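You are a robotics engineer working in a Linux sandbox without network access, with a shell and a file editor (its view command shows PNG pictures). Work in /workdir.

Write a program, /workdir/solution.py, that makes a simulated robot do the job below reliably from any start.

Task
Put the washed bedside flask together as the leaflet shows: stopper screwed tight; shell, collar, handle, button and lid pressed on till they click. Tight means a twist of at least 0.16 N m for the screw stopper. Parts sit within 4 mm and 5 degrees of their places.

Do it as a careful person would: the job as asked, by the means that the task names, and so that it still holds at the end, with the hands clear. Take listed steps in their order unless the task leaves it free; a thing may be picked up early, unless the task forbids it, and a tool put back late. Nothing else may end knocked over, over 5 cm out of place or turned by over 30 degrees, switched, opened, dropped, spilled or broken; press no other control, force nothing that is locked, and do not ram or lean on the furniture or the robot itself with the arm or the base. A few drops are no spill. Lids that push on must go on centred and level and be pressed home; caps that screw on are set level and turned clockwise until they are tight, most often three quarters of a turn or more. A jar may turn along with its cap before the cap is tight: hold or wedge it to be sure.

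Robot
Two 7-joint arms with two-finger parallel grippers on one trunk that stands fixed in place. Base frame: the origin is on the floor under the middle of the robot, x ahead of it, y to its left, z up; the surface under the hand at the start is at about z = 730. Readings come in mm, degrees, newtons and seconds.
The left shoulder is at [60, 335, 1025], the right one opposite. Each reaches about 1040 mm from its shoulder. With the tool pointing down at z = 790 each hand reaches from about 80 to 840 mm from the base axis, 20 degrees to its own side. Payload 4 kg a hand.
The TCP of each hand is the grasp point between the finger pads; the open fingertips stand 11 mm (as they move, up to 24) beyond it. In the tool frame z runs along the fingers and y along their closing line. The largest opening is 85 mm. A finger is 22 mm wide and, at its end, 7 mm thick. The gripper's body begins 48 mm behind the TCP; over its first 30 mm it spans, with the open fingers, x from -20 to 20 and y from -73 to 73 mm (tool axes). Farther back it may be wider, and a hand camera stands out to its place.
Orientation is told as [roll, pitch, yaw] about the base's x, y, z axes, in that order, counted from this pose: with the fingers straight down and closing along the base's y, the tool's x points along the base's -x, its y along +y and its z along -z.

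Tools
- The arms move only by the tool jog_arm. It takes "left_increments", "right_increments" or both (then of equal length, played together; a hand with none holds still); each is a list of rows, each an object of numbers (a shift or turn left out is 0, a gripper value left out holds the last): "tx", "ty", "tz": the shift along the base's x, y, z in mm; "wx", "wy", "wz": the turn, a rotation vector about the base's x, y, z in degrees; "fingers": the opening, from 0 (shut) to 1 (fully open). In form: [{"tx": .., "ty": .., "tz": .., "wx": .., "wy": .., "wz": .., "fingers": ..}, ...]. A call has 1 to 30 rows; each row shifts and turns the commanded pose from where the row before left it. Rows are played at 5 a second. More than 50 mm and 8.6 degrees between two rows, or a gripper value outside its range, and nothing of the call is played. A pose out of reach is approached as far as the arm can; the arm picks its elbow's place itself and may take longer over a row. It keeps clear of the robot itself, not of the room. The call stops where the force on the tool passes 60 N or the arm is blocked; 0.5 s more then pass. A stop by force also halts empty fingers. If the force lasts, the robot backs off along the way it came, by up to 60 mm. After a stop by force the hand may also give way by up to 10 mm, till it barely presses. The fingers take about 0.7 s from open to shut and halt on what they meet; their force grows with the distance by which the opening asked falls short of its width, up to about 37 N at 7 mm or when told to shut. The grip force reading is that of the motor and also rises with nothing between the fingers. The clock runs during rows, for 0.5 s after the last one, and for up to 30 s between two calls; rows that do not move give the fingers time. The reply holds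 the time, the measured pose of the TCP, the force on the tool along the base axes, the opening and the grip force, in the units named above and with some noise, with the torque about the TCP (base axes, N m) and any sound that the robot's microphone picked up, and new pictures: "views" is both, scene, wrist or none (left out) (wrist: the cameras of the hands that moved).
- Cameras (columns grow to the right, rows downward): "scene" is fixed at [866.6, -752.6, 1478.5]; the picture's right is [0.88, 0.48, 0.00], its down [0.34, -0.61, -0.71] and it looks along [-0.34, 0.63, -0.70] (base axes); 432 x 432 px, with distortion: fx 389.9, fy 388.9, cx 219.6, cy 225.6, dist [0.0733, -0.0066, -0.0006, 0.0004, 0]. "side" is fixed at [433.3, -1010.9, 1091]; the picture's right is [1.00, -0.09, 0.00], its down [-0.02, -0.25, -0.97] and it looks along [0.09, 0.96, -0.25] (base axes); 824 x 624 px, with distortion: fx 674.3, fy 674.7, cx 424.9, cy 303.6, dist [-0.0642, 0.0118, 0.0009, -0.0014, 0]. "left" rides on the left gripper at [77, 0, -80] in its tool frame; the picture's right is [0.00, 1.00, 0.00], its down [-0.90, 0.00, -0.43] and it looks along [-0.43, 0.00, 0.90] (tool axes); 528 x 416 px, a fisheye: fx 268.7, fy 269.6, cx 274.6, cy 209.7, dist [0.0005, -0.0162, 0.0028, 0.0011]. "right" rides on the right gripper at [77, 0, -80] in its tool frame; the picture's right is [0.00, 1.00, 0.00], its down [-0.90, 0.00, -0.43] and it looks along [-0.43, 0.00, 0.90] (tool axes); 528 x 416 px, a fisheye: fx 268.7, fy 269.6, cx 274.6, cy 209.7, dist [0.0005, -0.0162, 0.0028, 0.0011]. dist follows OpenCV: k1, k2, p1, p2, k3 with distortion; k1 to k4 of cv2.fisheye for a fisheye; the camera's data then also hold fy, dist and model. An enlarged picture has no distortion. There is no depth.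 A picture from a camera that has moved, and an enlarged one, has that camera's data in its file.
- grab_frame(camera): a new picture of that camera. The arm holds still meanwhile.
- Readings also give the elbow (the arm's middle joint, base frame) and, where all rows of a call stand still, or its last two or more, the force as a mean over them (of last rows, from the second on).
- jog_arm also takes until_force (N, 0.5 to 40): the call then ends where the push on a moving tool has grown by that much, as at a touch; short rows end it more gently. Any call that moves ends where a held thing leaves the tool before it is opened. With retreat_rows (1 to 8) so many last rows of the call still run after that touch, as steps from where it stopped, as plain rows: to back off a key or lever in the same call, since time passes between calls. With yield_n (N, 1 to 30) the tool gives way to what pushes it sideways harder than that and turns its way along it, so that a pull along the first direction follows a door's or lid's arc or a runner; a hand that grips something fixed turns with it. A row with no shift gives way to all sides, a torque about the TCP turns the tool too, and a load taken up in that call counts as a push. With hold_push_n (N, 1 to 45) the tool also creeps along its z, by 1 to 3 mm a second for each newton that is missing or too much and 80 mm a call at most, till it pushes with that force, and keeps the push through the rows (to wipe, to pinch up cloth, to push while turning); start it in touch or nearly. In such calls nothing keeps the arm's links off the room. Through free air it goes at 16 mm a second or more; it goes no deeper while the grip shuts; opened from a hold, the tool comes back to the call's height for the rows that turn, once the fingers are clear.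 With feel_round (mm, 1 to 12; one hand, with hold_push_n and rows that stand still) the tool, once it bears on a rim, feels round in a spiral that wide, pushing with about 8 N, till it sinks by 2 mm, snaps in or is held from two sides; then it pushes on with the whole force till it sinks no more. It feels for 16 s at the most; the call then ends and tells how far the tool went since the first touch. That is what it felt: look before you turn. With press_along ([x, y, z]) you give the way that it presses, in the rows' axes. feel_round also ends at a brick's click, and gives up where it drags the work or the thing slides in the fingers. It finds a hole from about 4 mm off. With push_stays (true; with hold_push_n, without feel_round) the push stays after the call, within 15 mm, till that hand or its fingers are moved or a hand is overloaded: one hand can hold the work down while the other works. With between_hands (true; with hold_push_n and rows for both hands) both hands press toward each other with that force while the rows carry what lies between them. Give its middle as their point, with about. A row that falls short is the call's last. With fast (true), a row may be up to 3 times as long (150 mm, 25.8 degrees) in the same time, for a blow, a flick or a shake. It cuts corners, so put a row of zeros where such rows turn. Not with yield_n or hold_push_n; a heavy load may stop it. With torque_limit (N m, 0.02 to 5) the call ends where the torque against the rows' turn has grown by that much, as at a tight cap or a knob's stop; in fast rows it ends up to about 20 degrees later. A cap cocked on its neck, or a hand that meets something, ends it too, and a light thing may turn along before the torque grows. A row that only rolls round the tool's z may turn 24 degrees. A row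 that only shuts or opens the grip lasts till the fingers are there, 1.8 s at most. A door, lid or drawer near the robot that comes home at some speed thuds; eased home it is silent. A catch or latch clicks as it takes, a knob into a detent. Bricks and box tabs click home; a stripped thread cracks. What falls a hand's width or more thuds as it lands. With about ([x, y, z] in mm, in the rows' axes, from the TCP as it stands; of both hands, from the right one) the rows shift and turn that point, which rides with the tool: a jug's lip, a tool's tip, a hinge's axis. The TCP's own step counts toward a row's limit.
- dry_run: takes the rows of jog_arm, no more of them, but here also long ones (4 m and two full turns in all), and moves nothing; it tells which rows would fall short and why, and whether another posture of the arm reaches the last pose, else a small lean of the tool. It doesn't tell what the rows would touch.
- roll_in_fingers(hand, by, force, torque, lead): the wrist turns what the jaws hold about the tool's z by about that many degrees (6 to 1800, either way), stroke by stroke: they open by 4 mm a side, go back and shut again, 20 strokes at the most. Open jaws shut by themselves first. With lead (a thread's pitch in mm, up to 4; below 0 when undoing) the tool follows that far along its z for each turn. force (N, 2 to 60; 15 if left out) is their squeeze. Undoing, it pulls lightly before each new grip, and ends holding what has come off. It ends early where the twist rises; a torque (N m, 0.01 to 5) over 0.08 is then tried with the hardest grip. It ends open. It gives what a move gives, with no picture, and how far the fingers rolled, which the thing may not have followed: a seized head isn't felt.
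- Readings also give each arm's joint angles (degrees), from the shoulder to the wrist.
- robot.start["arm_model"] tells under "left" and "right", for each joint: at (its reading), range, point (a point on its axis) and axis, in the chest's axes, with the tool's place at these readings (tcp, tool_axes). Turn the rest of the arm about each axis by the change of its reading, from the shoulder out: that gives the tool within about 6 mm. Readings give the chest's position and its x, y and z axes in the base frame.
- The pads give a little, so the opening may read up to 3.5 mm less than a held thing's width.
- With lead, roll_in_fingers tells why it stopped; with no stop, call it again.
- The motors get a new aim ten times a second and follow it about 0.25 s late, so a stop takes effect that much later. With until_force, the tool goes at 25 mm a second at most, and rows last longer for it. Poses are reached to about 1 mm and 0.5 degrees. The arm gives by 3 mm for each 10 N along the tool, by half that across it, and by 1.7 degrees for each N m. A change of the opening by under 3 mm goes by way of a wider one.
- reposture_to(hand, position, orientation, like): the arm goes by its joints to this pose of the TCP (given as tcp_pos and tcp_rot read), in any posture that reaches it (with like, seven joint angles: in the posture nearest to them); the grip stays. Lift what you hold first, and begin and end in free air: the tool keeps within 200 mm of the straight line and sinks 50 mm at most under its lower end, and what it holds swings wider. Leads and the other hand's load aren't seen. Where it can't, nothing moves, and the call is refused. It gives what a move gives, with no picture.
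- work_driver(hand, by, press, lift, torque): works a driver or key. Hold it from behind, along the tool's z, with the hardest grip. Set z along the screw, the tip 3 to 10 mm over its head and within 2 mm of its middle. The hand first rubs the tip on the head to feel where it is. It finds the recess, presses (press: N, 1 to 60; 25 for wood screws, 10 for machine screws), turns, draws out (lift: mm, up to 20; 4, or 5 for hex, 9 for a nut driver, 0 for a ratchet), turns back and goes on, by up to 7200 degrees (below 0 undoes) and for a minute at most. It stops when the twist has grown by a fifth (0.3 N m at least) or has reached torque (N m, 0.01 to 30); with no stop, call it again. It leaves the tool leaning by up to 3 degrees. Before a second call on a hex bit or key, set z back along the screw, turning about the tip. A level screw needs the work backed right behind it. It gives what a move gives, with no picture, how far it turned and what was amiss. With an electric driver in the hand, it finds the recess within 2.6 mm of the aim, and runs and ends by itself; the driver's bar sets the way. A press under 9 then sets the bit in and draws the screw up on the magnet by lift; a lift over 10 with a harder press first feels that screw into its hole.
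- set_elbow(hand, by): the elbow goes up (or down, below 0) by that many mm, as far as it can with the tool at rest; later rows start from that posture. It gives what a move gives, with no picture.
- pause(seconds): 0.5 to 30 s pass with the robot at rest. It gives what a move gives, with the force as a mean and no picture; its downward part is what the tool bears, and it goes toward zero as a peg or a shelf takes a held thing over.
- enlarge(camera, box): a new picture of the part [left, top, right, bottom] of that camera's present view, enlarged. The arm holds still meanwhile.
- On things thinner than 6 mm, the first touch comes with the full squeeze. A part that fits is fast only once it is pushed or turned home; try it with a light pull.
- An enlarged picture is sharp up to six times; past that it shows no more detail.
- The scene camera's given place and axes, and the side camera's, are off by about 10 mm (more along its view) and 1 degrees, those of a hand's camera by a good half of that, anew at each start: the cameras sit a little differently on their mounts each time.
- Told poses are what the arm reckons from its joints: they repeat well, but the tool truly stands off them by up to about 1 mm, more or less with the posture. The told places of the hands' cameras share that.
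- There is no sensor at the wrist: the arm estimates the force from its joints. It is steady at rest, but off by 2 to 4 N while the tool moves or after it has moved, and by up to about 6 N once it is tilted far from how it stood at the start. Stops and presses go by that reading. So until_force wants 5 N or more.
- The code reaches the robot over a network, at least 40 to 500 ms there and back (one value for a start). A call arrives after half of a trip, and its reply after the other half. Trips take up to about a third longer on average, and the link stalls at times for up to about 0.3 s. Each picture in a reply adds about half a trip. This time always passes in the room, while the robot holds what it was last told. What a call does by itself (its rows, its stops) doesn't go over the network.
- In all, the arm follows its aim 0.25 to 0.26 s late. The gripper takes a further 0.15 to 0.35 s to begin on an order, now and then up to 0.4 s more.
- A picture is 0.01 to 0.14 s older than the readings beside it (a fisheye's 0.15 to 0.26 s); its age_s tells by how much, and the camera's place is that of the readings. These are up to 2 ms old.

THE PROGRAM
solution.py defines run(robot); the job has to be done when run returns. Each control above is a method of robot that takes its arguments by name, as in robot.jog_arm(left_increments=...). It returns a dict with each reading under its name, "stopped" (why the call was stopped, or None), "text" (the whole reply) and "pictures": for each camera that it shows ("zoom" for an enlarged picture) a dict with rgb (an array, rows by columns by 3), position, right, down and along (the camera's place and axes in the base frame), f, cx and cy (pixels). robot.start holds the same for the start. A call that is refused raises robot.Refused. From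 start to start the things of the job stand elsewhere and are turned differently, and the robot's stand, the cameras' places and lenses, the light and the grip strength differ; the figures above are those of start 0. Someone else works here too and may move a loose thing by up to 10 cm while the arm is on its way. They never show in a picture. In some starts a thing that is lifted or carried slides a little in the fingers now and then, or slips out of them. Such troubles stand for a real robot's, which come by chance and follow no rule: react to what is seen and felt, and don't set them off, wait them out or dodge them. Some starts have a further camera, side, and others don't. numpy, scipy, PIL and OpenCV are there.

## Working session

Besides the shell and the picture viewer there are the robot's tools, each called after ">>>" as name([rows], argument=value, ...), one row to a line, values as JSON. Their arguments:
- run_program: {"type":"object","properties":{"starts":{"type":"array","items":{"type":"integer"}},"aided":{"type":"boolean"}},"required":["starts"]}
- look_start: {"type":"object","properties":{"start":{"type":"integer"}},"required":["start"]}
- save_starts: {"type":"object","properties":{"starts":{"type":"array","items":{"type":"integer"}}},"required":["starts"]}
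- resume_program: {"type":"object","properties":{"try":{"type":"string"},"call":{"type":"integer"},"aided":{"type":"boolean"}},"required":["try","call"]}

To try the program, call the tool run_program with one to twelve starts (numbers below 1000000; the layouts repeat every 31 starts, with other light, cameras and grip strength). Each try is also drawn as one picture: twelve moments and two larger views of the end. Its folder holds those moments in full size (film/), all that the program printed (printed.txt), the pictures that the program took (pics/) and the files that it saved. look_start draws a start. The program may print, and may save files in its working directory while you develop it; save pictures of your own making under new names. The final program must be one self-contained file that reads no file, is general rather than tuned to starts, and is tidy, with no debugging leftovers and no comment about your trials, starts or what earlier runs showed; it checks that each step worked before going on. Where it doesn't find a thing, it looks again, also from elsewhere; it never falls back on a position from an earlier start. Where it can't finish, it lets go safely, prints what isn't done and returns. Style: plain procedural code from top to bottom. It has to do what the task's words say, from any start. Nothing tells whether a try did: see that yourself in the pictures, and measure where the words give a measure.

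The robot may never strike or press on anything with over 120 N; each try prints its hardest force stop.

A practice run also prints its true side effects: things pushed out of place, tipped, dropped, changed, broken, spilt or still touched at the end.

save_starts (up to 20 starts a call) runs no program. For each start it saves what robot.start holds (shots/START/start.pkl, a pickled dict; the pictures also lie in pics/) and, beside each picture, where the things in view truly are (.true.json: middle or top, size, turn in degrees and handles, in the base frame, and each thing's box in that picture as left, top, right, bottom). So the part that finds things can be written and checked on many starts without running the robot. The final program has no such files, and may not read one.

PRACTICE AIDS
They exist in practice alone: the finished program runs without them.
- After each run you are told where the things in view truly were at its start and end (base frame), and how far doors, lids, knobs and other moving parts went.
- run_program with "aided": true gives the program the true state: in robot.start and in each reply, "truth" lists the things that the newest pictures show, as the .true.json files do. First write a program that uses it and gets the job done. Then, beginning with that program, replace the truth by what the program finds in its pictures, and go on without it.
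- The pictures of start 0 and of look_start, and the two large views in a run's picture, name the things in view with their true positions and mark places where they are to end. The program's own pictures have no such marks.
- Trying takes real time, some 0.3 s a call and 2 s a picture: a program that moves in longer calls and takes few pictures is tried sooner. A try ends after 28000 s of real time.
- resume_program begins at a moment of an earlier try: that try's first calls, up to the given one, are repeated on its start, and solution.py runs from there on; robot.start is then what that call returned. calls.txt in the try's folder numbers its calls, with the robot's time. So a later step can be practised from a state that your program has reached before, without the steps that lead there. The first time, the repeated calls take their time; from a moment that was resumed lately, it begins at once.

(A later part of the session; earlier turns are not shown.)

>>> run_program(starts=[11,24,25,26,27,28,29,30,0,2,4,8], aided=true)

```text
start 11: the program ran to its end; ended at 626 s after 328 calls; force stops 0; side effects: none; picture: runs/030_start11/film.png
truly, at the start (base frame, mm): flask foot middle [335.0, 75.0, 741.0], turned 77.0 degrees; rubber cushion middle [245.0, -127.0, 742.0], turned 52.0 degrees; glass liner middle [511.0, 172.0, 811.0], turned 107.0 degrees; cork spacer middle [608.0, 324.0, 740.0], turned 154.0 degrees; neck seal middle [255.0, 292.0, 737.0], turned -75.0 degrees; tea strainer middle [273.0, 177.0, 764.0], turned -65.0 degrees; steel shell middle [419.0, 270.0, 805.0], turned 79.0 degrees; spout collar middle [507.0, 45.0, 762.0], turned 29.0 degrees; flask handle middle [385.0, -47.0, 788.0], turned -65.0 degrees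; screw stopper middle [524.0, -288.0, 747.0], turned -179.0 degrees; pour button middle [306.0, -6.0, 741.0], turned 150.0 degrees; steel lid middle [343.0, -202.0, 753.0], turned -73.0 degrees; leaflet middle [736.0, 7.0, 863.0], turned -100.0 degrees; shampoo bottle middle [440.0, -405.0, 794.0], turned -85.0 degrees; shower gel bottle middle [310.0, -400.0, 794.0], turned -87.0 degrees
truly, at the end (base frame, mm): flask foot middle [507.0, -90.0, 741.0], turned 46.0 degrees; rubber cushion middle [507.0, -90.0, 754.0], turned 85.0 degrees; glass liner middle [507.0, -89.0, 847.0], turned 121.0 degrees; cork spacer middle [507.0, -89.0, 897.0], turned 103.0 degrees; neck seal middle [507.0, -89.0, 925.0], turned -121.0 degrees; tea strainer middle [507.0, -89.0, 922.0], turned -110.0 degrees; steel shell middle [507.0, -90.0, 817.0], turned 44.0 degrees; spout collar middle [507.0, -93.0, 914.0], turned -91.0 degrees; flask handle middle [505.0, -153.0, 865.0], turned -91.0 degrees; screw stopper middle [507.0, -90.0, 955.0], turned 30.0 degrees; pour button middle [507.0, -90.0, 973.0], turned 123.0 degrees; steel lid middle [507.0, -90.0, 970.0], turned -58.0 degrees; shampoo bottle middle [440.0, -405.0, 794.0], turned -85.0 degrees; conditioner bottle middle [315.0, -490.0, 794.0], turned -96.0 degrees; shower gel bottle middle [310.0, -400.0, 794.0], turned -87.0 degrees; drip dish middle [535.0, -465.0, 739.0], turned -88.0 degrees
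truly, parts that move: room light switch rocker turns from -7 (shut) to 7 (open) degrees: 7 at the start, 7 to 7 on the way, 7 at the end
turned 509.0
The flask is put together.

start 24: the program ran to its end; ended at 1607 s after 583 calls; force stops 0; side effects: vac handle on the floor; picture: runs/030_start24/film.png
truly, at the start (base frame, mm): flask foot middle [296.0, 62.0, 741.0], turned 166.0 degrees; rubber cushion middle [343.0, -217.0, 742.0], turned 125.0 degrees; glass liner middle [416.0, 94.0, 811.0], turned -37.0 degrees; cork spacer middle [468.0, 226.0, 740.0], turned -94.0 degrees; neck seal middle [388.0, 296.0, 737.0], turned -108.0 degrees; tea strainer middle [393.0, -323.0, 764.0], turned 139.0 degrees; steel shell middle [525.0, 82.0, 805.0], turned 174.0 degrees; spout collar middle [496.0, -77.0, 762.0], turned -66.0 degrees; flask handle middle [310.0, -92.0, 788.0], turned 69.0 degrees; screw stopper middle [436.0, -190.0, 747.0], turned -160.0 degrees; pour button middle [362.0, -43.0, 741.0], turned -129.0 degrees; steel lid middle [527.0, -203.0, 753.0], turned -123.0 degrees; leaflet middle [744.0, 65.0, 863.0], turned -91.0 degrees; shampoo bottle middle [490.0, -455.0, 794.0], turned -85.0 degrees; shower gel bottle middle [360.0, -450.0, 794.0], turned -87.0 degrees
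truly, at the end (base frame, mm): flask foot middle [400.0, -108.0, 741.0], turned -164.0 degrees; rubber cushion middle [400.0, -108.0, 754.0], turned 125.0 degrees; glass liner middle [401.0, -108.0, 847.0], turned -53.0 degrees; cork spacer middle [401.0, -108.0, 897.0], turned -139.0 degrees; neck seal middle [401.0, -108.0, 925.0], turned -169.0 degrees; tea strainer middle [393.0, -323.0, 764.0], turned 139.0 degrees; steel shell middle [400.0, -108.0, 817.0], turned 148.0 degrees; spout collar middle [397.0, -110.0, 914.0], turned -145.0 degrees; flask handle middle [125.0, -417.0, 9.0], turned 157.0 degrees; screw stopper middle [436.0, -190.0, 747.0], turned -160.0 degrees; pour button middle [362.0, -43.0, 741.0], turned -129.0 degrees; steel lid middle [527.0, -203.0, 753.0], turned -123.0 degrees; shampoo bottle middle [490.0, -455.0, 794.0], turned -85.0 degrees; shower gel bottle middle [360.0, -450.0, 794.0], turned -87.0 degrees; conditioner bottle middle [365.0, -540.0, 794.0], turned -96.0 degrees; drip dish middle [585.0, -515.0, 739.0], turned -88.0 degrees
handle: stopped in row 7 (left hand): the held thing left the tool; the commanded pose is 
handle: the fingers did not get it
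handle: the handle is nowhere to be seen
handle: the handle is nowhere to be seen
handle: the handle is nowhere to be seen
handle: the handle is nowhere to be seen
handle: the handle is nowhere to be seen
handle: the handle is nowhere to be seen
handle: the handle is nowhere to be seen
handle: the handle is nowhere to be seen
Not done: fit the handle, fit the strainer, fit the stopper, fasten the stopper, fit the b

start 25: the program ran to its end; ended at 581 s after 314 calls; force stops 0; side effects: none; picture: runs/030_start25/film.png
truly, at the start (base frame, mm): flask foot middle [583.0, -303.0, 741.0], turned 11.0 degrees; rubber cushion middle [407.0, 181.0, 742.0], turned 129.0 degrees; glass liner middle [557.0, 219.0, 811.0], turned -139.0 degrees; cork spacer middle [382.0, 271.0, 740.0], turned 26.0 degrees; neck seal middle [628.0, 50.0, 737.0], turned -57.0 degrees; tea strainer middle [642.0, -109.0, 764.0], turned -176.0 degrees; steel shell middle [648.0, 331.0, 805.0], turned 78.0 degrees; spout collar middle [541.0, -52.0, 762.0], turned 158.0 degrees; flask handle middle [463.0, -188.0, 788.0], turned -172.0 degrees; screw stopper middle [505.0, 90.0, 747.0], turned -114.0 degrees; pour button middle [436.0, -336.0, 741.0], turned 70.0 degrees; steel lid middle [379.0, -27.0, 753.0], turned -41.0 degrees; shampoo bottle middle [540.0, -405.0, 794.0], turned -85.0 degrees; shower gel bottle middle [410.0, -400.0, 794.0], turned -87.0 degrees; conditioner bottle middle [415.0, -490.0, 794.0], turned -96.0 degrees; drip dish middle [635.0, -465.0, 739.0], turned -88.0 degrees
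truly, at the end (base frame, mm): flask foot middle [406.0, 81.0, 741.0], turned 24.0 degrees; rubber cushion middle [405.0, 81.0, 754.0], turned 126.0 degrees; glass liner middle [406.0, 80.0, 847.0], turned -177.0 degrees; cork spacer middle [406.0, 80.0, 897.0], turned -7.0 degrees; neck seal middle [406.0, 80.0, 925.0], turned -71.0 degrees; tea strainer middle [406.0, 81.0, 922.0], turned -147.0 degrees; steel shell middle [405.0, 81.0, 817.0], turned 46.0 degrees; spout collar middle [403.0, 84.0, 914.0], turned 133.0 degrees; flask handle middle [362.0, 127.0, 865.0], turned 133.0 degrees; screw stopper middle [405.0, 81.0, 955.0], turned 65.0 degrees; pour button middle [405.0, 81.0, 973.0], turned 115.0 degrees; steel lid middle [405.0, 81.0, 970.0], turned -26.0 degrees; conditioner bottle middle [415.0, -490.0, 794.0], turned -96.0 degrees; shower gel bottle middle [410.0, -400.0, 794.0], turned -87.0 degrees; shampoo bottle middle [540.0, -405.0, 794.0], turned -85.0 degrees; drip dish middle [635.0, -465.0, 739.0], turned -88.0 degrees
turned 540.0
The flask is put together.

start 26: the program ran to its end; ended at 573 s after 302 calls; force stops 0; side effects: none; picture: runs/030_start26/film.png
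truly, at the start (base frame, mm): flask foot middle [615.0, -62.0, 741.0], turned -53.0 degrees; rubber cushion middle [647.0, -227.0, 742.0], turned 112.0 degrees; glass liner middle [451.0, 48.0, 811.0], turned -170.0 degrees; cork spacer middle [589.0, 82.0, 740.0], turned 147.0 degrees; neck seal middle [512.0, -36.0, 737.0], turned -14.0 degrees; tea strainer middle [710.0, -343.0, 764.0], turned 72.0 degrees; steel shell middle [388.0, -44.0, 805.0], turned 152.0 degrees; spout collar middle [851.0, -140.0, 762.0], turned -108.0 degrees; flask handle middle [737.0, -61.0, 788.0], turned -24.0 degrees; screw stopper middle [715.0, -121.0, 747.0], turned 45.0 degrees; pour button middle [758.0, -264.0, 741.0], turned 113.0 degrees; steel lid middle [776.0, -413.0, 753.0], turned 176.0 degrees; leaflet middle [835.0, 214.0, 863.0], turned -38.0 degrees
truly, at the end (base frame, mm): flask foot middle [504.0, -143.0, 741.0], turned -54.0 degrees; rubber cushion middle [504.0, -142.0, 754.0], turned 126.0 degrees; glass liner middle [505.0, -143.0, 847.0], turned 174.0 degrees; cork spacer middle [505.0, -143.0, 897.0], turned 131.0 degrees; neck seal middle [504.0, -142.0, 925.0], turned -30.0 degrees; tea strainer middle [504.0, -142.0, 922.0], turned 102.0 degrees; steel shell middle [504.0, -143.0, 817.0], turned 136.0 degrees; spout collar middle [504.0, -146.0, 914.0], turned -90.0 degrees; flask handle middle [504.0, -206.0, 865.0], turned -90.0 degrees; screw stopper middle [504.0, -143.0, 955.0], turned -136.0 degrees; pour button middle [504.0, -143.0, 973.0], turned 128.0 degrees; steel lid middle [504.0, -143.0, 971.0], turned -154.0 degrees; door lever middle [644.0, 660.0, 1021.0], turned to -0.0 degrees (shut 0.0, open 40.0); door middle [440.0,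 864.0, 999.0], turned to 0.0 degrees (shut 0.0, open 100.0)
truly, parts that move: room light switch rocker turns from -7 (shut) to 7 (open) degrees: 7 at the start, 7 to 7 on the way, 7 at the end; door lever turns from 0 (shut) to 40 (open) degrees: -0 at the start, -0 to -0 on the way, -0 at the end; door turns from 0 (shut) to 100 (open) degrees: 0 at the start, 0 to 0 on the way, 0 at the end
turned 541.0
The flask is put together.

start 27: the program ran to its end; ended at 590 s after 305 calls; force stops 0; side effects: none; picture: runs/030_start27/film.png
truly, at the start (base frame, mm): flask foot middle [380.0, 50.0, 741.0], turned -136.0 degrees; rubber cushion middle [448.0, 165.0, 742.0], turned 84.0 degrees; glass liner middle [597.0, 31.0, 811.0], turned -125.0 degrees; cork spacer middle [690.0, 78.0, 740.0], turned 134.0 degrees; neck seal middle [312.0, 134.0, 737.0], turned 70.0 degrees; tea strainer middle [508.0, -3.0, 764.0], turned 103.0 degrees; steel shell middle [589.0, 207.0, 805.0], turned 44.0 degrees; spout collar middle [919.0, -55.0, 762.0], turned 129.0 degrees; flask handle middle [738.0, -10.0, 788.0], turned -114.0 degrees; screw stopper middle [696.0, -71.0, 747.0], turned -16.0 degrees; pour button middle [742.0, -181.0, 741.0], turned 140.0 degrees; steel lid middle [804.0, -212.0, 753.0], turned 47.0 degrees; leaflet middle [810.0, 285.0, 863.0], turned -48.0 degrees
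truly, at the end (base frame, mm): flask foot middle [377.0, 48.0, 741.0], turned -137.0 degrees; rubber cushion middle [377.0, 48.0, 754.0], turned 65.0 degrees; glass liner middle [377.0, 47.0, 847.0], turned -141.0 degrees; cork spacer middle [377.0, 48.0, 897.0], turned 119.0 degrees; neck seal middle [377.0, 48.0, 925.0], turned 55.0 degrees; tea strainer middle [377.0, 48.0, 922.0], turned 118.0 degrees; steel shell middle [377.0, 48.0, 817.0], turned 14.0 degrees; spout collar middle [377.0, 44.0, 914.0], turned -90.0 degrees; flask handle middle [377.0, -15.0, 865.0], turned -89.0 degrees; screw stopper middle [377.0, 48.0, 955.0], turned -166.0 degrees; pour button middle [377.0, 48.0, 973.0], turned -174.0 degrees; steel lid middle [377.0, 49.0, 971.0], turned 92.0 degrees; door lever middle [609.0, 766.0, 1021.0], turned to -0.0 degrees (shut 0.0, open 40.0); room light switch rocker middle [838.0, 485.0, 1243.0], turned to 7.0 degrees (shut -7.0, open 7.0)
truly, parts that move: room light switch rocker turns from -7 (shut) to 7 (open) degrees: 7 at the start, 7 to 7 on the way, 7 at the end; door lever turns from 0 (shut) to 40 (open) degrees: -0 at the start, -0 to -0 on the way, -0 at the end
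cushion: it is not where it was
turned 510.0
The flask is put together.

start 28: the program ran to its end; ended at 766 s after 461 calls; force stops 0; side effects: none; picture: runs/030_start28/film.png
truly, at the start (base frame, mm): flask foot middle [528.0, -158.0, 741.0], turned 128.0 degrees; rubber cushion middle [416.0, 55.0, 742.0], turned 138.0 degrees; glass liner middle [545.0, 21.0, 811.0], turned -169.0 degrees; cork spacer middle [654.0, -77.0, 740.0], turned -48.0 degrees; neck seal middle [380.0, -7.0, 737.0], turned -111.0 degrees; tea strainer middle [727.0, -427.0, 764.0], turned -104.0 degrees; steel shell middle [579.0, 204.0, 805.0], turned 173.0 degrees; spout collar middle [790.0, -171.0, 762.0], turned 127.0 degrees; flask handle middle [884.0, -369.0, 788.0], turned -10.0 degrees; screw stopper middle [614.0, -221.0, 747.0], turned -127.0 degrees; pour button middle [420.0, -73.0, 741.0], turned 72.0 degrees; steel lid middle [668.0, -288.0, 753.0], turned 123.0 degrees; room light switch rocker middle [838.0, 343.0, 1243.0], turned to 7.0 degrees (shut -7.0, open 7.0); shower gel bottle middle [856.0, -488.0, 794.0], turned -42.0 degrees
truly, at the end (base frame, mm): flask foot middle [527.0, -159.0, 741.0], turned 128.0 degrees; rubber cushion middle [527.0, -159.0, 754.0], turned 108.0 degrees; glass liner middle [527.0, -159.0, 847.0], turned 176.0 degrees; cork spacer middle [527.0, -159.0, 897.0], turned -47.0 degrees; neck seal middle [527.0, -159.0, 925.0], turned -141.0 degrees; tea strainer middle [527.0, -159.0, 922.0], turned -75.0 degrees; steel shell middle [527.0, -159.0, 817.0], turned 142.0 degrees; spout collar middle [525.0, -162.0, 914.0], turned -121.0 degrees; flask handle middle [495.0, -213.0, 865.0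], turned -120.0 degrees; screw stopper middle [527.0, -159.0, 955.0], turned 67.0 degrees; pour button middle [527.0, -159.0, 973.0], turned 57.0 degrees; steel lid middle [527.0, -159.0, 970.0], turned 138.0 degrees; door lever middle [609.0, 625.0, 1021.0], turned to -0.0 degrees (shut 0.0, open 40.0); door middle [404.0, 829.0, 999.0], turned to 0.0 degrees (shut 0.0, open 100.0); room light switch rocker middle [838.0, 343.0, 1243.0], turned to 7.0 degrees (shut -7.0, open 7.0)
truly, parts that move: room light switch rocker turns from -7 (shut) to 7 (open) degrees: 7 at the start, 7 to 7 on the way, 7 at the end; door lever turns from 0 (shut) to 40 (open) degrees: -0 at the start, -0 to -0 on the way, -0 at the end; door turns from 0 (shut) to 100 (open) degrees: 0 at the start, 0 to 0 on the way, 0 at the end
shell: stopped in row 7 (left hand): the held thing left the tool; the commanded pose is n
turned 525.0
POP
The flask is put together.

start 29: the program ran to its end; ended at 631 s after 312 calls; force stops 0; side effects: none; picture: runs/030_start29/film.png
truly, at the start (base frame, mm): flask foot middle [384.0, 3.0, 741.0], turned -153.0 degrees; rubber cushion middle [427.0, 254.0, 742.0], turned 176.0 degrees; glass liner middle [387.0, -184.0, 811.0], turned -94.0 degrees; cork spacer middle [457.0, 170.0, 740.0], turned 158.0 degrees; neck seal middle [547.0, 198.0, 737.0], turned 103.0 degrees; tea strainer middle [352.0, -90.0, 764.0], turned 87.0 degrees; steel shell middle [557.0, 107.0, 805.0], turned -81.0 degrees; spout collar middle [571.0, -255.0, 762.0], turned 96.0 degrees; flask handle middle [503.0, -68.0, 788.0], turned -90.0 degrees; screw stopper middle [626.0, -154.0, 747.0], turned -100.0 degrees; pour button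 middle [376.0, 196.0, 741.0], turned 91.0 degrees; steel lid middle [327.0, -335.0, 753.0], turned 50.0 degrees; shampoo bottle middle [490.0, -455.0, 794.0], turned -85.0 degrees; leaflet middle [786.0, -46.0, 863.0], turned -92.0 degrees; shower gel bottle middle [360.0, -450.0, 794.0], turned -87.0 degrees; drip dish middle [585.0, -515.0, 739.0], turned -88.0 degrees
truly, at the end (base frame, mm): flask foot middle [382.0, 3.0, 741.0], turned -153.0 degrees; rubber cushion middle [383.0, 4.0, 754.0], turned 146.0 degrees; glass liner middle [383.0, 4.0, 847.0], turned -79.0 degrees; cork spacer middle [383.0, 4.0, 897.0], turned 159.0 degrees; neck seal middle [383.0, 4.0, 925.0], turned 74.0 degrees; tea strainer middle [382.0, 4.0, 922.0], turned 103.0 degrees; steel shell middle [382.0, 3.0, 817.0], turned -96.0 degrees; spout collar middle [380.0, 6.0, 914.0], turned 136.0 degrees; flask handle middle [337.0, 48.0, 865.0], turned 136.0 degrees; screw stopper middle [382.0, 3.0, 955.0], turned 111.0 degrees; pour button middle [382.0, 3.0, 973.0], turned 76.0 degrees; steel lid middle [382.0, 3.0, 970.0], turned 95.0 degrees; shampoo bottle middle [490.0, -455.0, 794.0], turned -85.0 degrees; shower gel bottle middle [360.0, -450.0, 794.0], turned -87.0 degrees; conditioner bottle middle [365.0, -540.0, 794.0], turned -96.0 degrees; drip dish middle [585.0, -515.0, 739.0], turned -88.0 degrees
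turned 509.0
The flask is put together.

start 30: the program ran to its end; ended at 1308 s after 859 calls; force stops 0; side effects: none; picture: runs/030_start30/film.png
truly, at the start (base frame, mm): flask foot middle [615.0, -27.0, 741.0], turned 65.0 degrees; rubber cushion middle [492.0, 57.0, 742.0], turned 177.0 degrees; glass liner middle [639.0, 141.0, 811.0], turned 175.0 degrees; cork spacer middle [507.0, 170.0, 740.0], turned 72.0 degrees; neck seal middle [554.0, 267.0, 737.0], turned -85.0 degrees; tea strainer middle [728.0, 75.0, 764.0], turned 111.0 degrees; steel shell middle [528.0, 415.0, 805.0], turned 145.0 degrees; spout collar middle [858.0, -30.0, 762.0], turned -53.0 degrees; flask handle middle [426.0, 80.0, 788.0], turned 30.0 degrees; screw stopper middle [693.0, -266.0, 747.0], turned 136.0 degrees; pour button middle [580.0, -162.0, 741.0], turned 134.0 degrees; steel lid middle [695.0, -122.0, 753.0], turned 144.0 degrees; leaflet middle [828.0, 289.0, 863.0], turned -38.0 degrees
truly, at the end (base frame, mm): flask foot middle [522.0, -17.0, 741.0], turned 61.0 degrees; rubber cushion middle [522.0, -17.0, 754.0], turned -145.0 degrees; glass liner middle [522.0, -16.0, 847.0], turned 160.0 degrees; cork spacer middle [522.0, -16.0, 897.0], turned 54.0 degrees; neck seal middle [522.0, -17.0, 925.0], turned -126.0 degrees; tea strainer middle [522.0, -17.0, 922.0], turned 94.0 degrees; steel shell middle [522.0, -17.0, 817.0], turned 94.0 degrees; spout collar middle [525.0, -14.0, 914.0], turned 42.0 degrees; flask handle middle [569.0, 25.0, 865.0], turned 42.0 degrees; screw stopper middle [522.0, -17.0, 955.0], turned -17.0 degrees; pour button middle [522.0, -17.0, 973.0], turned 148.0 degrees; steel lid middle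 [522.0, -17.0, 971.0], turned 166.0 degrees; door lever middle [573.0, 801.0, 1021.0], turned to -0.0 degrees (shut 0.0, open 40.0); room light switch rocker middle [803.0, 520.0, 1243.0], turned to 7.0 degrees (shut -7.0, open 7.0)
truly, parts that move: room light switch rocker turns from -7 (shut) to 7 (open) degrees: 7 at the start, 7 to 7 on the way, 7 at the end; door lever turns from 0 (shut) to 40 (open) degrees: -0 at the start, -0 to -0 on the way, -0 at the end
cushion: stopped in row 11 (right hand): the held thing left the tool; the commanded pose 
liner: stopped in row 7 (left hand): the held thing left the tool; the commanded pose is n
handle: it has slid in the fingers
turned 510.0
lid: it does not come fast
lid: it does not come fast
lid: it does not come fast
lid: it does not come fast
lid: it does not come fast
lid: it does not come fast
lid: it does not come fast
lid: it does not come fast
lid: it does not come fast
lid: it does not come fast
Not done: fasten the lid

start 0: the program ran to its end; ended at 736 s after 335 calls; force stops 0; side effects: none; picture: runs/030_start0/film.png
truly, at the start (base frame, mm): flask foot middle [603.0, 11.0, 741.0], turned -55.0 degrees; rubber cushion middle [767.0, -94.0, 742.0], turned -24.0 degrees; glass liner middle [582.0, 141.0, 811.0], turned -177.0 degrees; cork spacer middle [412.0, -63.0, 740.0], turned 27.0 degrees; neck seal middle [345.0, 14.0, 737.0], turned -108.0 degrees; tea strainer middle [684.0, -331.0, 764.0], turned 74.0 degrees; steel shell middle [451.0, 81.0, 805.0], turned -143.0 degrees; spout collar middle [629.0, -159.0, 762.0], turned -119.0 degrees; flask handle middle [771.0, -329.0, 788.0], turned 112.0 degrees; screw stopper middle [371.0, -139.0, 747.0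], turned 52.0 degrees; pour button middle [797.0, -410.0, 741.0], turned -94.0 degrees; steel lid middle [842.0, -189.0, 753.0], turned -145.0 degrees; leaflet middle [883.0, 106.0, 863.0], turned -53.0 degrees
truly, at the end (base frame, mm): flask foot middle [527.0, -43.0, 741.0], turned -54.0 degrees; rubber cushion middle [527.0, -43.0, 754.0], turned 79.0 degrees; glass liner middle [527.0, -43.0, 847.0], turned 169.0 degrees; cork spacer middle [527.0, -43.0, 897.0], turned 43.0 degrees; neck seal middle [527.0, -43.0, 925.0], turned -93.0 degrees; tea strainer middle [684.0, -331.0, 764.0], turned 74.0 degrees; steel shell middle [527.0, -43.0, 817.0], turned -161.0 degrees; spout collar middle [526.0, -47.0, 914.0], turned -102.0 degrees; flask handle middle [802.0, -261.0, 739.0], turned -172.0 degrees; screw stopper middle [371.0, -139.0, 747.0], turned 52.0 degrees; pour button middle [797.0, -410.0, 741.0], turned -94.0 degrees; steel lid middle [843.0, -188.0, 753.0], turned -145.0 degrees; door lever middle [609.0, 625.0, 1021.0], turned to -0.0 degrees (shut 0.0, open 40.0); door middle [404.0, 829.0, 999.0], turned to 0.0 degrees (shut 0.0, open 100.0); room light switch rocker middle [838.0, 343.0, 1243.0], turned to 7.0 degrees (shut -7.0, open 7.0)
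truly, parts that move: room light switch rocker turns from -7 (shut) to 7 (open) degrees: 7 at the start, 7 to 7 on the way, 7 at the end; door lever turns from 0 (shut) to 40 (open) degrees: -0 at the start, -0 to -0 on the way, -0 at the end; door turns from 0 (shut) to 100 (open) degrees: 0 at the start, 0 to 0 on the way, 0 at the end
cushion: stopped in row 17 (right hand): the held thing left the tool; the commanded pose 
handle: it has slid in the fingers
handle: it has slid in the fingers
handle: stopped in row 7 (right hand): the held thing left the tool; the commanded pose is
handle: neither hand can get at it
handle: neither hand can get at it
handle: neither hand can get at it
handle: neither hand can get at it
handle: neither hand can get at it
handle: neither hand can get at it
handle: neither hand can get at it
Not done: fit the handle, fit the strainer, fit the stopper, fasten the stopper, fit the b

start 2: the program ran to its end; ended at 1569 s after 932 calls; force stops 0; side effects: none; picture: runs/030_start2/film.png
truly, at the start (base frame, mm): flask foot middle [672.0, 104.0, 741.0], turned -106.0 degrees; rubber cushion middle [519.0, 279.0, 742.0], turned -172.0 degrees; glass liner middle [629.0, -80.0, 811.0], turned 25.0 degrees; cork spacer middle [518.0, -23.0, 740.0], turned 6.0 degrees; neck seal middle [371.0, 124.0, 737.0], turned 63.0 degrees; tea strainer middle [910.0, 0.0, 764.0], turned -152.0 degrees; steel shell middle [441.0, 186.0, 805.0], turned -126.0 degrees; spout collar middle [773.0, -36.0, 762.0], turned 36.0 degrees; flask handle middle [864.0, -158.0, 788.0], turned -18.0 degrees; screw stopper middle [609.0, -253.0, 747.0], turned 8.0 degrees; pour button middle [596.0, 14.0, 741.0], turned -85.0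 degrees; steel lid middle [676.0, -184.0, 753.0], turned 26.0 degrees; leaflet middle [807.0, 282.0, 863.0], turned -41.0 degrees; room light switch rocker middle [838.0, 485.0, 1243.0], turned to 7.0 degrees (shut -7.0, open 7.0)
truly, at the end (base frame, mm): flask foot middle [437.0, 67.0, 741.0], turned -152.0 degrees; rubber cushion middle [438.0, 67.0, 754.0], turned -87.0 degrees; glass liner middle [437.0, 67.0, 847.0], turned 38.0 degrees; cork spacer middle [437.0, 67.0, 897.0], turned 19.0 degrees; neck seal middle [437.0, 67.0, 925.0], turned 42.0 degrees; tea strainer middle [437.0, 67.0, 922.0], turned 143.0 degrees; steel shell middle [437.0, 67.0, 817.0], turned -144.0 degrees; spout collar middle [438.0, 71.0, 914.0], turned 85.0 degrees; flask handle middle [443.0, 130.0, 865.0], turned 85.0 degrees; screw stopper middle [437.0, 67.0, 955.0], turned -144.0 degrees; pour button middle [437.0, 67.0, 973.0], turned -86.0 degrees; steel lid middle [437.0, 67.0, 970.0], turned 62.0 degrees; door lever middle [609.0, 766.0, 1021.0], turned to -0.0 degrees (shut 0.0, open 40.0); room light switch rocker middle [838.0, 485.0, 1243.0], turned to 7.0 degrees (shut -7.0, open 7.0)
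truly, parts that move: room light switch rocker turns from -7 (shut) to 7 (open) degrees: 7 at the start, 7 to 7 on the way, 7 at the end; door lever turns from 0 (shut) to 40 (open) degrees: -0 at the start, -0 to -0 on the way, -0 at the end
foot: stopped in row 12 (left hand): the held thing left the tool; the commanded pose is n
cushion: stopped in row 10 (left hand): the held thing left the tool; the commanded pose i
cushion: it is not where it was
cushion: it has slid in the fingers
cushion: it has slid in the fingers
turned 510.0
lid: it does not come fast
lid: it does not come fast
lid: it does not come fast
lid: it does not come fast
lid: it does not come fast
lid: it does not come fast
lid: it does not come fast
The flask is put together.

start 4: the program ran to its end; ended at 1267 s after 787 calls; force stops 0; side effects: none; picture: runs/030_start4/film.png
truly, at the start (base frame, mm): flask foot middle [598.0, -235.0, 741.0], turned -169.0 degrees; rubber cushion middle [710.0, -48.0, 742.0], turned -168.0 degrees; glass liner middle [467.0, 138.0, 811.0], turned -76.0 degrees; cork spacer middle [588.0, 81.0, 740.0], turned -74.0 degrees; neck seal middle [335.0, 69.0, 737.0], turned 18.0 degrees; tea strainer middle [725.0, -243.0, 764.0], turned 114.0 degrees; steel shell middle [524.0, 233.0, 805.0], turned 69.0 degrees; spout collar middle [870.0, -124.0, 762.0], turned 133.0 degrees; flask handle middle [669.0, 10.0, 788.0], turned -4.0 degrees; screw stopper middle [389.0, 23.0, 747.0], turned -45.0 degrees; pour button middle [620.0, -44.0, 741.0], turned -83.0 degrees; steel lid middle [547.0, -114.0, 753.0], turned 144.0 degrees; leaflet middle [797.0, 199.0, 863.0], turned -48.0 degrees; shower gel bottle middle [856.0,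 -417.0, 794.0], turned -42.0 degrees
truly, at the end (base frame, mm): flask foot middle [487.0, 19.0, 741.0], turned -137.0 degrees; rubber cushion middle [487.0, 19.0, 754.0], turned -151.0 degrees; glass liner middle [488.0, 20.0, 847.0], turned -89.0 degrees; cork spacer middle [488.0, 19.0, 897.0], turned -87.0 degrees; neck seal middle [487.0, 20.0, 925.0], turned 3.0 degrees; tea strainer middle [487.0, 19.0, 922.0], turned 146.0 degrees; steel shell middle [487.0, 19.0, 817.0], turned 37.0 degrees; spout collar middle [487.0, 23.0, 914.0], turned 91.0 degrees; flask handle middle [486.0, 82.0, 865.0], turned 91.0 degrees; screw stopper middle [487.0, 19.0, 955.0], turned 123.0 degrees; pour button middle [487.0, 19.0, 973.0], turned -80.0 degrees; steel lid middle [487.0, 19.0, 971.0], turned 161.0 degrees; door lever middle [609.0, 695.0, 1021.0], turned to -0.0 degrees (shut 0.0, open 40.0); room light switch rocker middle [838.0, 414.0, 1243.0], turned to 7.0 degrees (shut -7.0, open 7.0)
truly, parts that move: room light switch rocker turns from -7 (shut) to 7 (open) degrees: 7 at the start, 7 to 7 on the way, 7 at the end; door lever turns from 0 (shut) to 40 (open) degrees: -0 at the start, -0 to -0 on the way, -0 at the end
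collar: it is turned differently
handle: it has slid in the fingers
turned 554.0
lid: it does not come fast
lid: it does not come fast
lid: it does not come fast
lid: it does not come fast
lid: it does not come fast
lid: it does not come fast
lid: it does not come fast
lid: it does not come fast
lid: it does not come fast
lid: it does not come fast
Not done: fasten the lid

start 8: the program ran to its end; ended at 1012 s after 402 calls; force stops 0; side effects: none; picture: runs/030_start8/film.png
truly, at the start (base frame, mm): flask foot middle [709.0, -146.0, 741.0], turned 95.0 degrees; rubber cushion middle [323.0, 2.0, 742.0], turned -21.0 degrees; glass liner middle [405.0, 118.0, 811.0], turned 55.0 degrees; cork spacer middle [484.0, -155.0, 740.0], turned 126.0 degrees; neck seal middle [509.0, 76.0, 737.0], turned -28.0 degrees; tea strainer middle [799.0, -432.0, 764.0], turned 21.0 degrees; steel shell middle [539.0, -26.0, 805.0], turned 148.0 degrees; spout collar middle [858.0, -319.0, 762.0], turned 159.0 degrees; flask handle middle [629.0, -313.0, 788.0], turned 56.0 degrees; screw stopper middle [606.0, -179.0, 747.0], turned -42.0 degrees; pour button middle [683.0, -243.0, 741.0], turned 72.0 degrees; steel lid middle [729.0, -355.0, 753.0], turned 115.0 degrees; leaflet middle [822.0, 167.0, 863.0], turned -41.0 degrees; room light switch rocker middle [838.0, 343.0, 1243.0], turned to 7.0 degrees (shut -7.0, open 7.0); shower gel bottle middle [856.0, -488.0, 794.0], turned -42.0 degrees
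truly, at the end (base frame, mm): flask foot middle [402.0, -64.0, 741.0], turned 44.0 degrees; rubber cushion middle [402.0, -64.0, 754.0], turned -36.0 degrees; glass liner middle [402.0, -64.0, 847.0], turned 41.0 degrees; cork spacer middle [402.0, -64.0, 897.0], turned 142.0 degrees; neck seal middle [402.0, -64.0, 925.0], turned -28.0 degrees; tea strainer middle [799.0, -432.0, 764.0], turned 21.0 degrees; steel shell middle [402.0, -64.0, 817.0], turned 148.0 degrees; spout collar middle [603.0, 147.0, 765.0], turned 111.0 degrees; flask handle middle [629.0, -313.0, 788.0], turned 56.0 degrees; screw stopper middle [606.0, -179.0, 747.0], turned -42.0 degrees; pour button middle [683.0, -243.0, 741.0], turned 72.0 degrees; steel lid middle [729.0, -355.0, 753.0], turned 115.0 degrees; door lever middle [609.0, 625.0, 1021.0], turned to -0.0 degrees (shut 0.0, open 40.0); door middle [404.0, 829.0, 999.0], turned to 0.0 degrees (shut 0.0, open 100.0); room light switch rocker middle [838.0, 343.0, 1243.0], turned to 7.0 degrees (shut -7.0, open 7.0)
truly, parts that move: room light switch rocker turns from -7 (shut) to 7 (open) degrees: 7 at the start, 7 to 7 on the way, 7 at the end; door lever turns from 0 (shut) to 40 (open) degrees: -0 at the start, -0 to -0 on the way, -0 at the end; door turns from 0 (shut) to 100 (open) degrees: 0 at the start, 0 to 0 on the way, 0 at the end
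foot: it is not where it was
liner: stopped in row 7 (right hand): the held thing left the tool; the commanded pose is 
liner: it has slid in the fingers
collar: it is turned differently
collar: stopped in row 8 (right hand): the held thing left the tool; the commanded pose is
collar: the fingers did not get it
collar: the fingers did not get it
collar: the fingers did not get it
collar: the fingers did not get it
collar: the fingers did not get it
collar: the fingers did not get it
collar: the fingers did not get it
collar: the fingers did not get it
Not done: fit the collar, fasten the collar, fit the handle, fit the strainer, fit the sto
```

```bash
cd /workdir; cat dev/calls.sh; for s in 30 4 2; do echo "== $s"; grep -n "heard" runs/030_start$s/dev.txt | sed -E 's/^([0-9]+):(\[[0-9]+ [0-9]+s\]).*(heard.*)/\2 \3/' | cut -c1-80 | tr '\n' ';'; echo; grep "=====" runs/030_start$s/dev.txt | tail -14 | head -6 | tr '\n' ';'; echo; done
```

```text
#!/bin/sh
# sh dev/calls.sh RUN fromcall tocall [width]
awk -F'[[ ]' -v a=$2 -v b=$3 '$2>=a && $2<=b' runs/$1/dev.txt | sed -E "s/J \[[^]]*\]//; s/\{'until_force': ([0-9]+)\}/uf\1/; s/stopped in row ([0-9]+) \([a-z ]*\): /STOP\1 /; s/the force on the tool changed by/F+/; s/; the commanded pose.*//; s/ +/ /g; s/, /,/g" | cut -c1-${4:-170}
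== 30
[49 117s] heard: thud stopped in row 11 (right hand): the held thing left the to;[148 334s] heard: snap;[246 525s] heard: snap;[283 582s] heard: snap;[378 763s] heard: snap;
[303 619s] ===== stopper;[320 648s] ===== fasten stopper;[362 737s] ===== button;[381 767s] ===== lid;[397 796s] ===== fasten lid;[444 852s] ===== fasten lid;
== 4
[73 167s] heard: snap;[159 348s] heard: snap;[209 445s] heard: snap;[307 641s] heard: snap;
[229 486s] ===== stopper;[245 514s] ===== fasten stopper;[292 617s] ===== button;[310 646s] ===== lid;[326 676s] ===== fasten lid;[372 736s] ===== fasten lid;
== 2
[35 88s] heard: thud stopped in row 12 (left hand): the held thing left the tool;[153 327s] heard: thud stopped in row 10 (left hand): the held thing left the to;[340 717s] heard: snap;[423 875s] heard: snap;[459 943s] heard: snap;[553 1120s] heard: snap;[924 1554s] heard: snap;
[444 914s] ===== handle;[461 946s] ===== strainer;[479 980s] ===== stopper;[496 1008s] ===== fasten stopper;[538 1097s] ===== button;[556 1124s] ===== lid;
```

```bash
cd /workdir && sh dev/calls.sh 030_start4 316 372 150; sh dev/calls.sh 030_start2 890 930 150 | tail -32
```

```text
[317 661s] jog l 17 [483.1,25.1,1052.0] [0.2,-0.1,105.0] F [1.3,2.4,-0.6] Tz 0.04 op 57.5 35.8 
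[318 661s] GRIP lid firm [0.87,0.87,0.87,0.55,0.86] d [-0.4 -0.2 0. ] 0.0 err [-0.3 0.5 -0.3] dyaw -0.0 tilt 0 z [1010.0,1057.0]
[319 661s] SIGHT button ok 0.88 [491.3 -4.3 962.3] moved [0.1 0.1 0. ] err [-0.7 -0.3 0.3] dyaw 0.0 tilt 0 z [962.0,984.0]
[320 663s] jog l 2 [492.1,-4.7,1051.4] [0.2,-0.2,105.0] F [0.7,2.6,0.4] Tz -0.09 op 57.5 36.0 
[321 664s] jog l 3 [491.4,-4.7,1032.3] [0.2,-0.1,105.0] F [1.2,2.7,-1.2] Tz 0.0 op 57.5 35.3 
[322 671s] jog l 28 uf6 [492.2,-4.9,990.5] [0.2,-0.1,105.0] F [0.4,2.4,0.6] Tz 0.12 op 57.5 35.1 
[323 672s] jog l 2 uf6 [492.0,-5.1,989.3] [0.2,-0.1,105.0] F [0.5,3.3,0.9] Tz 0.1 op 57.5 35.6 
[324 674s] jog l 3 [492.0,-5.1,989.3] [0.2,-0.1,105.0] F [0.6,2.7,0.9] Tz 0.09 op 69.7 0.1 
[325 676s] jog l 6 [491.7,-4.6,1037.3] [0.2,-0.1,105.0] F [0.7,2.6,-0.4] Tz -0.06 op 69.7 0.0 
[326 676s] SIGHT lid ok 0.82 [491.2 -4.3 946. ] moved [-0.1 -0.1 0. ] err [-0.8 0.7 -1.5] dyaw -0.0 tilt 0 z [948.0,995.0]
[326 676s] ===== fasten lid
[326 676s] FASTEN lid 0.0 ('left','right')
[327 679s] jog l 10 [491.6,-4.3,1044.6] [-0.2,0.1,141.7] F [0.7,3.4,-0.1] Tz 0.01 op 46.4 0.2 
[328 684s] jog r 18 [489.7,-80.9,898.7] [-0.3,-88.0,88.9] F [-1.2,1.3,-1.0] Tz -0.32 op 85.3 0.0 
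[329 684s] SIGHT lid ok 0.70 [490.7 -4.7 946. ] moved [-0.6 -0.4 0. ] err [-1.3 0.3 -1.5] dyaw -0.0 tilt 0 z [948.0,995.0]
[330 686s] jog r 4 [489.2,-55.9,897.9] [-0.9,-88.0,89.5] F [0.3,-0.1,-1.7] Tz -0.11 op 85.3 0.1 
[331 689s] jog r 12 uf8 [490.8,-11.6,896.5] [-0.9,-88.0,89.5] F [-0.1,1.8,-3.4] Tz -0.17 op 85.3 0.1 
[332 690s] jog r 3 [490.9,-11.3,896.8] [-2.7,-87.9,91.3] F [0.9,0.6,-2.2] Tz -0.21 op 78.8 35.5 
[333 690s] SIGHT lid ok 0.67 [489.3 -3.1 946. ] moved [-1.4 1.5 0. ] err [-1.7 0.9 -1.5] dyaw -0.0 tilt 0 z [948.0,995.0]
[334 693s] jog l 7 uf7 [489.2,-3.6,1016.5] [-0.2,0.1,141.7] F [1.3,2.5,1.2] Tz 0.03 op 46.4 0.1 
[335 694s] jog r 1 [490.6,-11.3,896.8] [0.9,-88.0,87.7] F [0.4,0.9,-7.6] Tz -0.15 op 78.8 35.5 
[336 695s] jog r 1 [490.6,-11.5,898.4] [-0.2,-87.9,88.8] F [0.3,0.7,-10.7] Tz -0.2 op 78.8 35.8 
[337 696s] jog r 1 [490.7,-11.4,898.7] [-0.4,-87.9,88.9] F [0.2,0.7,-11.5] Tz -0.2 op 78.8 35.5 
[338 697s] jog r 1 [491.0,-11.6,899.9] [-0.4,-87.9,88.9] F [-0.3,1.2,-12.9] Tz -0.3 op 78.8 35.3 
[339 698s] jog r 1 [491.0,-11.6,900.9] [0.1,-87.9,88.4] F [-0.6,1.1,-14.0] Tz -0.35 op 78.8 35.9 
[340 699s] jog r 1 [491.1,-11.8,901.4] [0.2,-87.8,88.4] F [0.0,1.3,-15.6] Tz -0.25 op 78.8 36.1 
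[341 700s] jog r 1 [491.0,-11.7,902.3] [0.1,-87.8,88.5] F [-0.4,1.0,-15.9] Tz -0.33 op 78.8 36.0 
[342 701s] jog r 1 [490.8,-11.6,903.2] [2.6,-87.8,85.9] F [-0.4,0.1,-17.3] Tz -0.36 op 78.8 35.1 
[343 702s] jog r 1 [491.0,-11.8,903.4] [0.7,-87.7,87.8] F [0.2,0.2,-17.7] Tz -0.23 op 78.8 35.3 
[344 703s] jog r 1 [491.1,-11.9,903.6] [1.5,-87.6,87.0] F [-0.3,-0.3,-17.8] Tz -0.25 op 78.8 35.7 
[345 704s] jog r 1 [490.9,-11.4,903.9] [0.8,-87.4,87.7] F [-0.4,0.8,-17.2] Tz -0.26 op 78.8 35.2 
[346 705s] jog r 1 [491.2,-11.6,904.0] [0.2,-87.4,88.3] F [-0.8,1.1,-17.7] Tz -0.27 op 78.8 35.4 
[347 706s] jog r 1 [491.3,-11.2,904.1] [0.3,-87.3,88.1] F [-0.6,0.5,-17.4] Tz -0.24 op 78.8 35.8 
[348 707s] jog r 1 [491.1,-12.1,903.8] [0.6,-87.0,87.8] F [-0.6,1.4,-17.6] Tz -0.25 op 78.8 34.9 
[349 708s] jog r 1 [491.5,-11.7,904.0] [-0.1,-86.9,88.5] F [-0.8,1.1,-17.7] Tz -0.23 op 78.8 35.5 
[350 709s] jog r 1 [491.3,-11.9,904.0] [0.3,-86.7,88.1] F [-0.4,1.1,-17.5] Tz -0.2 op 78.8 34.8 
[351 710s] jog r 1 [492.0,-11.7,904.4] [-1.3,-86.6,89.6] F [-1.7,0.4,-17.7] Tz -0.39 op 78.8 35.1 
[352 711s] jog r 1 [491.9,-12.1,904.8] [-0.3,-86.4,88.6] F [-1.5,0.7,-18.1] Tz -0.33 op 78.8 35.5 
[353 712s] jog r 1 [492.0,-12.1,904.7] [-0.7,-86.3,89.0] F [-1.5,0.5,-17.9] Tz -0.34 op 78.8 36.1 
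[354 713s] jog r 1 [492.4,-12.1,905.0] [-1.2,-86.0,89.6] F [-1.5,0.0,-18.0] Tz -0.28 op 78.8 35.3 
[355 714s] jog r 1 [492.3,-12.0,905.0] [-1.3,-86.0,89.6] F [-1.2,-0.3,-17.9] Tz -0.24 op 78.8 35.4 
[356 715s] jog r 1 [492.6,-12.1,905.2] [-1.3,-85.9,89.7] F [-1.6,-1.0,-18.6] Tz -0.27 op 78.8 35.3 
[357 716s] jog r 1 [492.9,-12.0,905.3] [-1.7,-85.8,90.0] F [-2.2,-1.4,-18.8] Tz -0.3 op 78.8 35.3 
[358 717s] jog r 1 [493.0,-12.4,905.4] [-1.7,-85.6,90.0] F [-2.2,-1.5,-19.6] Tz -0.36 op 78.8 35.5 
[359 718s] jog r 1 [493.1,-12.8,905.4] [-1.5,-85.4,89.7] F [-1.8,-1.1,-18.8] Tz -0.31 op 78.8 35.7 
[360 719s] jog r 1 [493.5,-12.3,905.5] [-1.9,-85.3,90.1] F [-2.3,-1.8,-18.2] Tz -0.35 op 78.8 35.4 
[361 720s] jog r 1 [493.6,-13.1,905.5] [-2.0,-85.1,90.1] F [-2.2,-0.7,-17.9] Tz -0.33 op 78.8 35.1 
[362 721s] jog r 1 [493.7,-13.2,905.5] [-2.0,-85.0,90.2] F [-1.9,-0.5,-18.2] Tz -0.3 op 78.8 35.3 
[363 722s] jog r 1 [494.0,-13.3,905.6] [-2.2,-84.8,90.3] F [-1.9,0.0,-18.5] Tz -0.28 op 78.8 35.1 
[364 722s] jog r 1 [494.4,-13.5,905.7] [-2.6,-84.6,90.6] F [-3.1,-0.5,-19.1] Tz -0.38 op 78.8 35.1 
[365 723s] jog r 1 [494.7,-13.1,905.8] [-2.9,-84.4,90.9] F [-3.3,-0.7,-18.2] Tz -0.35 op 78.8 35.6 
[366 724s] jog r 1 [490.8,-10.8,899.1] [-2.8,-87.9,91.6] F [-0.7,2.8,-9.2] Tz -0.32 op 78.8 35.6 
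[367 725s] jog r 2 [491.0,-10.7,897.3] [-2.3,-87.9,91.1] F [-0.8,2.2,-6.8] Tz -0.29 op 78.8 35.4 STOP1 the held thing left the tool
[368 727s] jog l 3 [489.5,-3.1,1047.6] [-0.1,0.1,141.8] F [1.0,2.5,-0.8] Tz -0.06 op 55.9 0.0 
[369 729s] jog r 3 [491.1,-10.6,896.8] [-1.2,-87.9,90.0] F [-0.1,1.4,-2.6] Tz -0.22 op 85.3 0.1 
[370 731s] jog r 5 [488.5,-81.3,900.0] [-1.4,-87.8,90.2] F [0.3,2.6,-1.0] Tz -0.17 op 85.3 0.0 
[371 736s] jog r 18 [449.9,-450.2,1061.0] [-0.1,0.0,79.8] F [0.4,1.0,0.6] Tz 0.04 op 85.3 0.1 
[372 736s] SIGHT collar ok 0.63 [490.9 -2.1 882. ] moved [1.7 1.1 0. ] err [-1. 0.4 -0.2] dyaw 0.1 tilt 0 z [882.0,946.0]
[372 736s] TROUBLE lid: it does not come fast
[372 736s] ===== fasten lid
[372 736s] FASTEN lid 0.0 ('left','right')
[899 1530s] jog r 19 [445.5,-13.0,898.7] [0.5,-88.0,94.9] F [-0.2,2.6,1.7] Tz -0.45 op 85.1 0.0 
[900 1530s] SIGHT lid ok 0.57 [437.8 64.1 946. ] moved [-0.3 0.3 0. ] err [-0.2 0.1 -1.5] dyaw -0.0 tilt 0 z [948.0,995.0]
[901 1532s] jog r 4 [442.5,13.1,897.9] [0.7,-88.0,94.6] F [-0.3,0.8,0.1] Tz -0.32 op 85.1 0.0 
[902 1535s] jog r 12 uf8 [438.6,57.6,896.4] [1.0,-88.0,94.4] F [1.2,0.0,0.3] Tz -0.28 op 85.1 0.1 
[903 1536s] jog r 3 [438.5,57.6,896.4] [-0.5,-88.1,95.9] F [0.4,-1.0,0.8] Tz -0.43 op 77.6 29.7 
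[904 1536s] SIGHT lid ok 0.58 [437.8 64.2 946. ] moved [-0.1 0.1 0. ] err [-0.2 0.2 -1.5] dyaw -0.0 tilt 0 z [948.0,995.0]
[905 1539s] jog l 8 uf7 [437.8,65.0,1016.6] [-0.1,-0.1,144.3] F [-0.9,1.8,0.5] Tz 0.02 op 46.4 0.0 
[906 1540s] jog r 1 [438.5,57.1,896.9] [1.5,-87.8,93.9] F [-0.4,-0.3,-4.1] Tz -0.52 op 77.6 29.4 
[907 1540s] jog r 1 [438.6,57.2,898.4] [0.0,-87.9,95.4] F [-0.8,0.7,-7.6] Tz -0.64 op 77.6 29.6 
[908 1541s] jog r 1 [438.7,56.9,899.5] [0.4,-87.9,95.0] F [-0.2,0.4,-10.3] Tz -0.54 op 77.6 29.9 
[909 1542s] jog r 1 [438.7,56.8,900.1] [0.7,-87.9,94.6] F [-0.7,0.7,-11.9] Tz -0.63 op 77.6 29.3 
[910 1543s] jog r 1 [438.3,57.3,900.7] [3.5,-88.0,91.8] F [0.7,0.3,-13.1] Tz -0.42 op 77.6 29.4 
[911 1544s] jog r 1 [439.0,57.3,901.4] [1.0,-88.0,94.4] F [-0.4,1.8,-13.4] Tz -0.38 op 77.6 29.4 
[912 1544s] jog r 1 [439.2,56.9,902.2] [1.5,-87.8,93.9] F [-0.4,1.5,-14.7] Tz -0.45 op 77.6 29.2 
[913 1545s] jog r 1 [438.6,57.0,902.3] [3.1,-87.8,92.2] F [1.1,1.3,-14.2] Tz -0.41 op 77.6 29.0 
[914 1546s] jog r 1 [438.9,56.8,902.3] [2.2,-87.6,93.2] F [0.8,0.4,-14.9] Tz -0.34 op 77.6 29.9 
[915 1547s] jog r 1 [438.6,56.8,902.4] [3.0,-87.5,92.3] F [1.0,-0.3,-15.0] Tz -0.28 op 77.6 29.6 
[916 1548s] jog r 1 [439.0,56.5,902.5] [1.4,-87.3,93.9] F [0.2,1.2,-15.1] Tz -0.34 op 77.6 30.0 
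[917 1548s] jog r 1 [439.4,57.6,902.6] [0.6,-87.2,94.7] F [-0.5,-0.6,-15.5] Tz -0.48 op 77.6 29.1 
[918 1549s] jog r 1 [439.4,57.4,902.7] [0.8,-87.0,94.4] F [0.5,0.4,-15.3] Tz -0.31 op 77.6 29.8 
[919 1550s] jog r 1 [439.6,57.2,902.7] [0.5,-86.9,94.7] F [-0.2,0.3,-15.0] Tz -0.44 op 77.6 29.5 
[920 1551s] jog r 1 [439.9,56.8,902.9] [-0.1,-86.7,95.3] F [-1.0,0.3,-14.4] Tz -0.46 op 77.6 30.4 
[921 1552s] jog r 1 [439.7,56.8,902.9] [3.1,-86.5,91.8] F [-0.7,-0.8,-14.9] Tz -0.43 op 77.6 29.7 
[922 1552s] jog r 1 [440.2,56.6,903.0] [2.6,-86.4,92.3] F [-0.8,-0.6,-15.0] Tz -0.43 op 77.6 29.3 
[923 1553s] jog r 1 [440.3,56.6,903.1] [2.3,-86.3,92.6] F [-1.1,-1.7,-14.8] Tz -0.53 op 77.6 29.4 
[924 1554s] jog r 1 [440.1,56.8,903.7] [2.1,-86.2,92.8] F [-0.3,-0.7,-16.8] Tz -0.6 op 77.6 30.0 heard: snap
[925 1555s] jog r 1 [438.8,58.6,900.3] [3.3,-88.1,91.9] F [0.4,0.7,-5.1] Tz -0.14 op 77.6 29.8 STOP1 the held thing left the tool
[926 1556s] jog r 3 [438.2,57.8,896.9] [2.3,-88.1,92.9] F [0.4,2.0,-0.4] Tz -0.37 op 77.6 29.6 
[927 1558s] jog l 3 [437.4,63.2,1049.7] [-0.2,0.2,144.3] F [-2.0,0.4,-0.6] Tz -0.06 op 56.3 0.1 
[928 1559s] jog r 3 [438.2,57.8,896.8] [3.0,-88.0,92.2] F [-0.3,2.7,1.8] Tz -0.24 op 85.1 0.0 
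[929 1561s] jog r 5 [445.3,-12.1,898.8] [2.3,-88.0,92.8] F [-0.3,2.6,1.0] Tz -0.48 op 85.1 0.0 
[930 1565s] jog r 19 [449.5,-450.3,1060.9] [-0.2,0.1,76.4] F [0.5,-0.1,-0.3] Tz -0.05 op 85.1 0.0 
```

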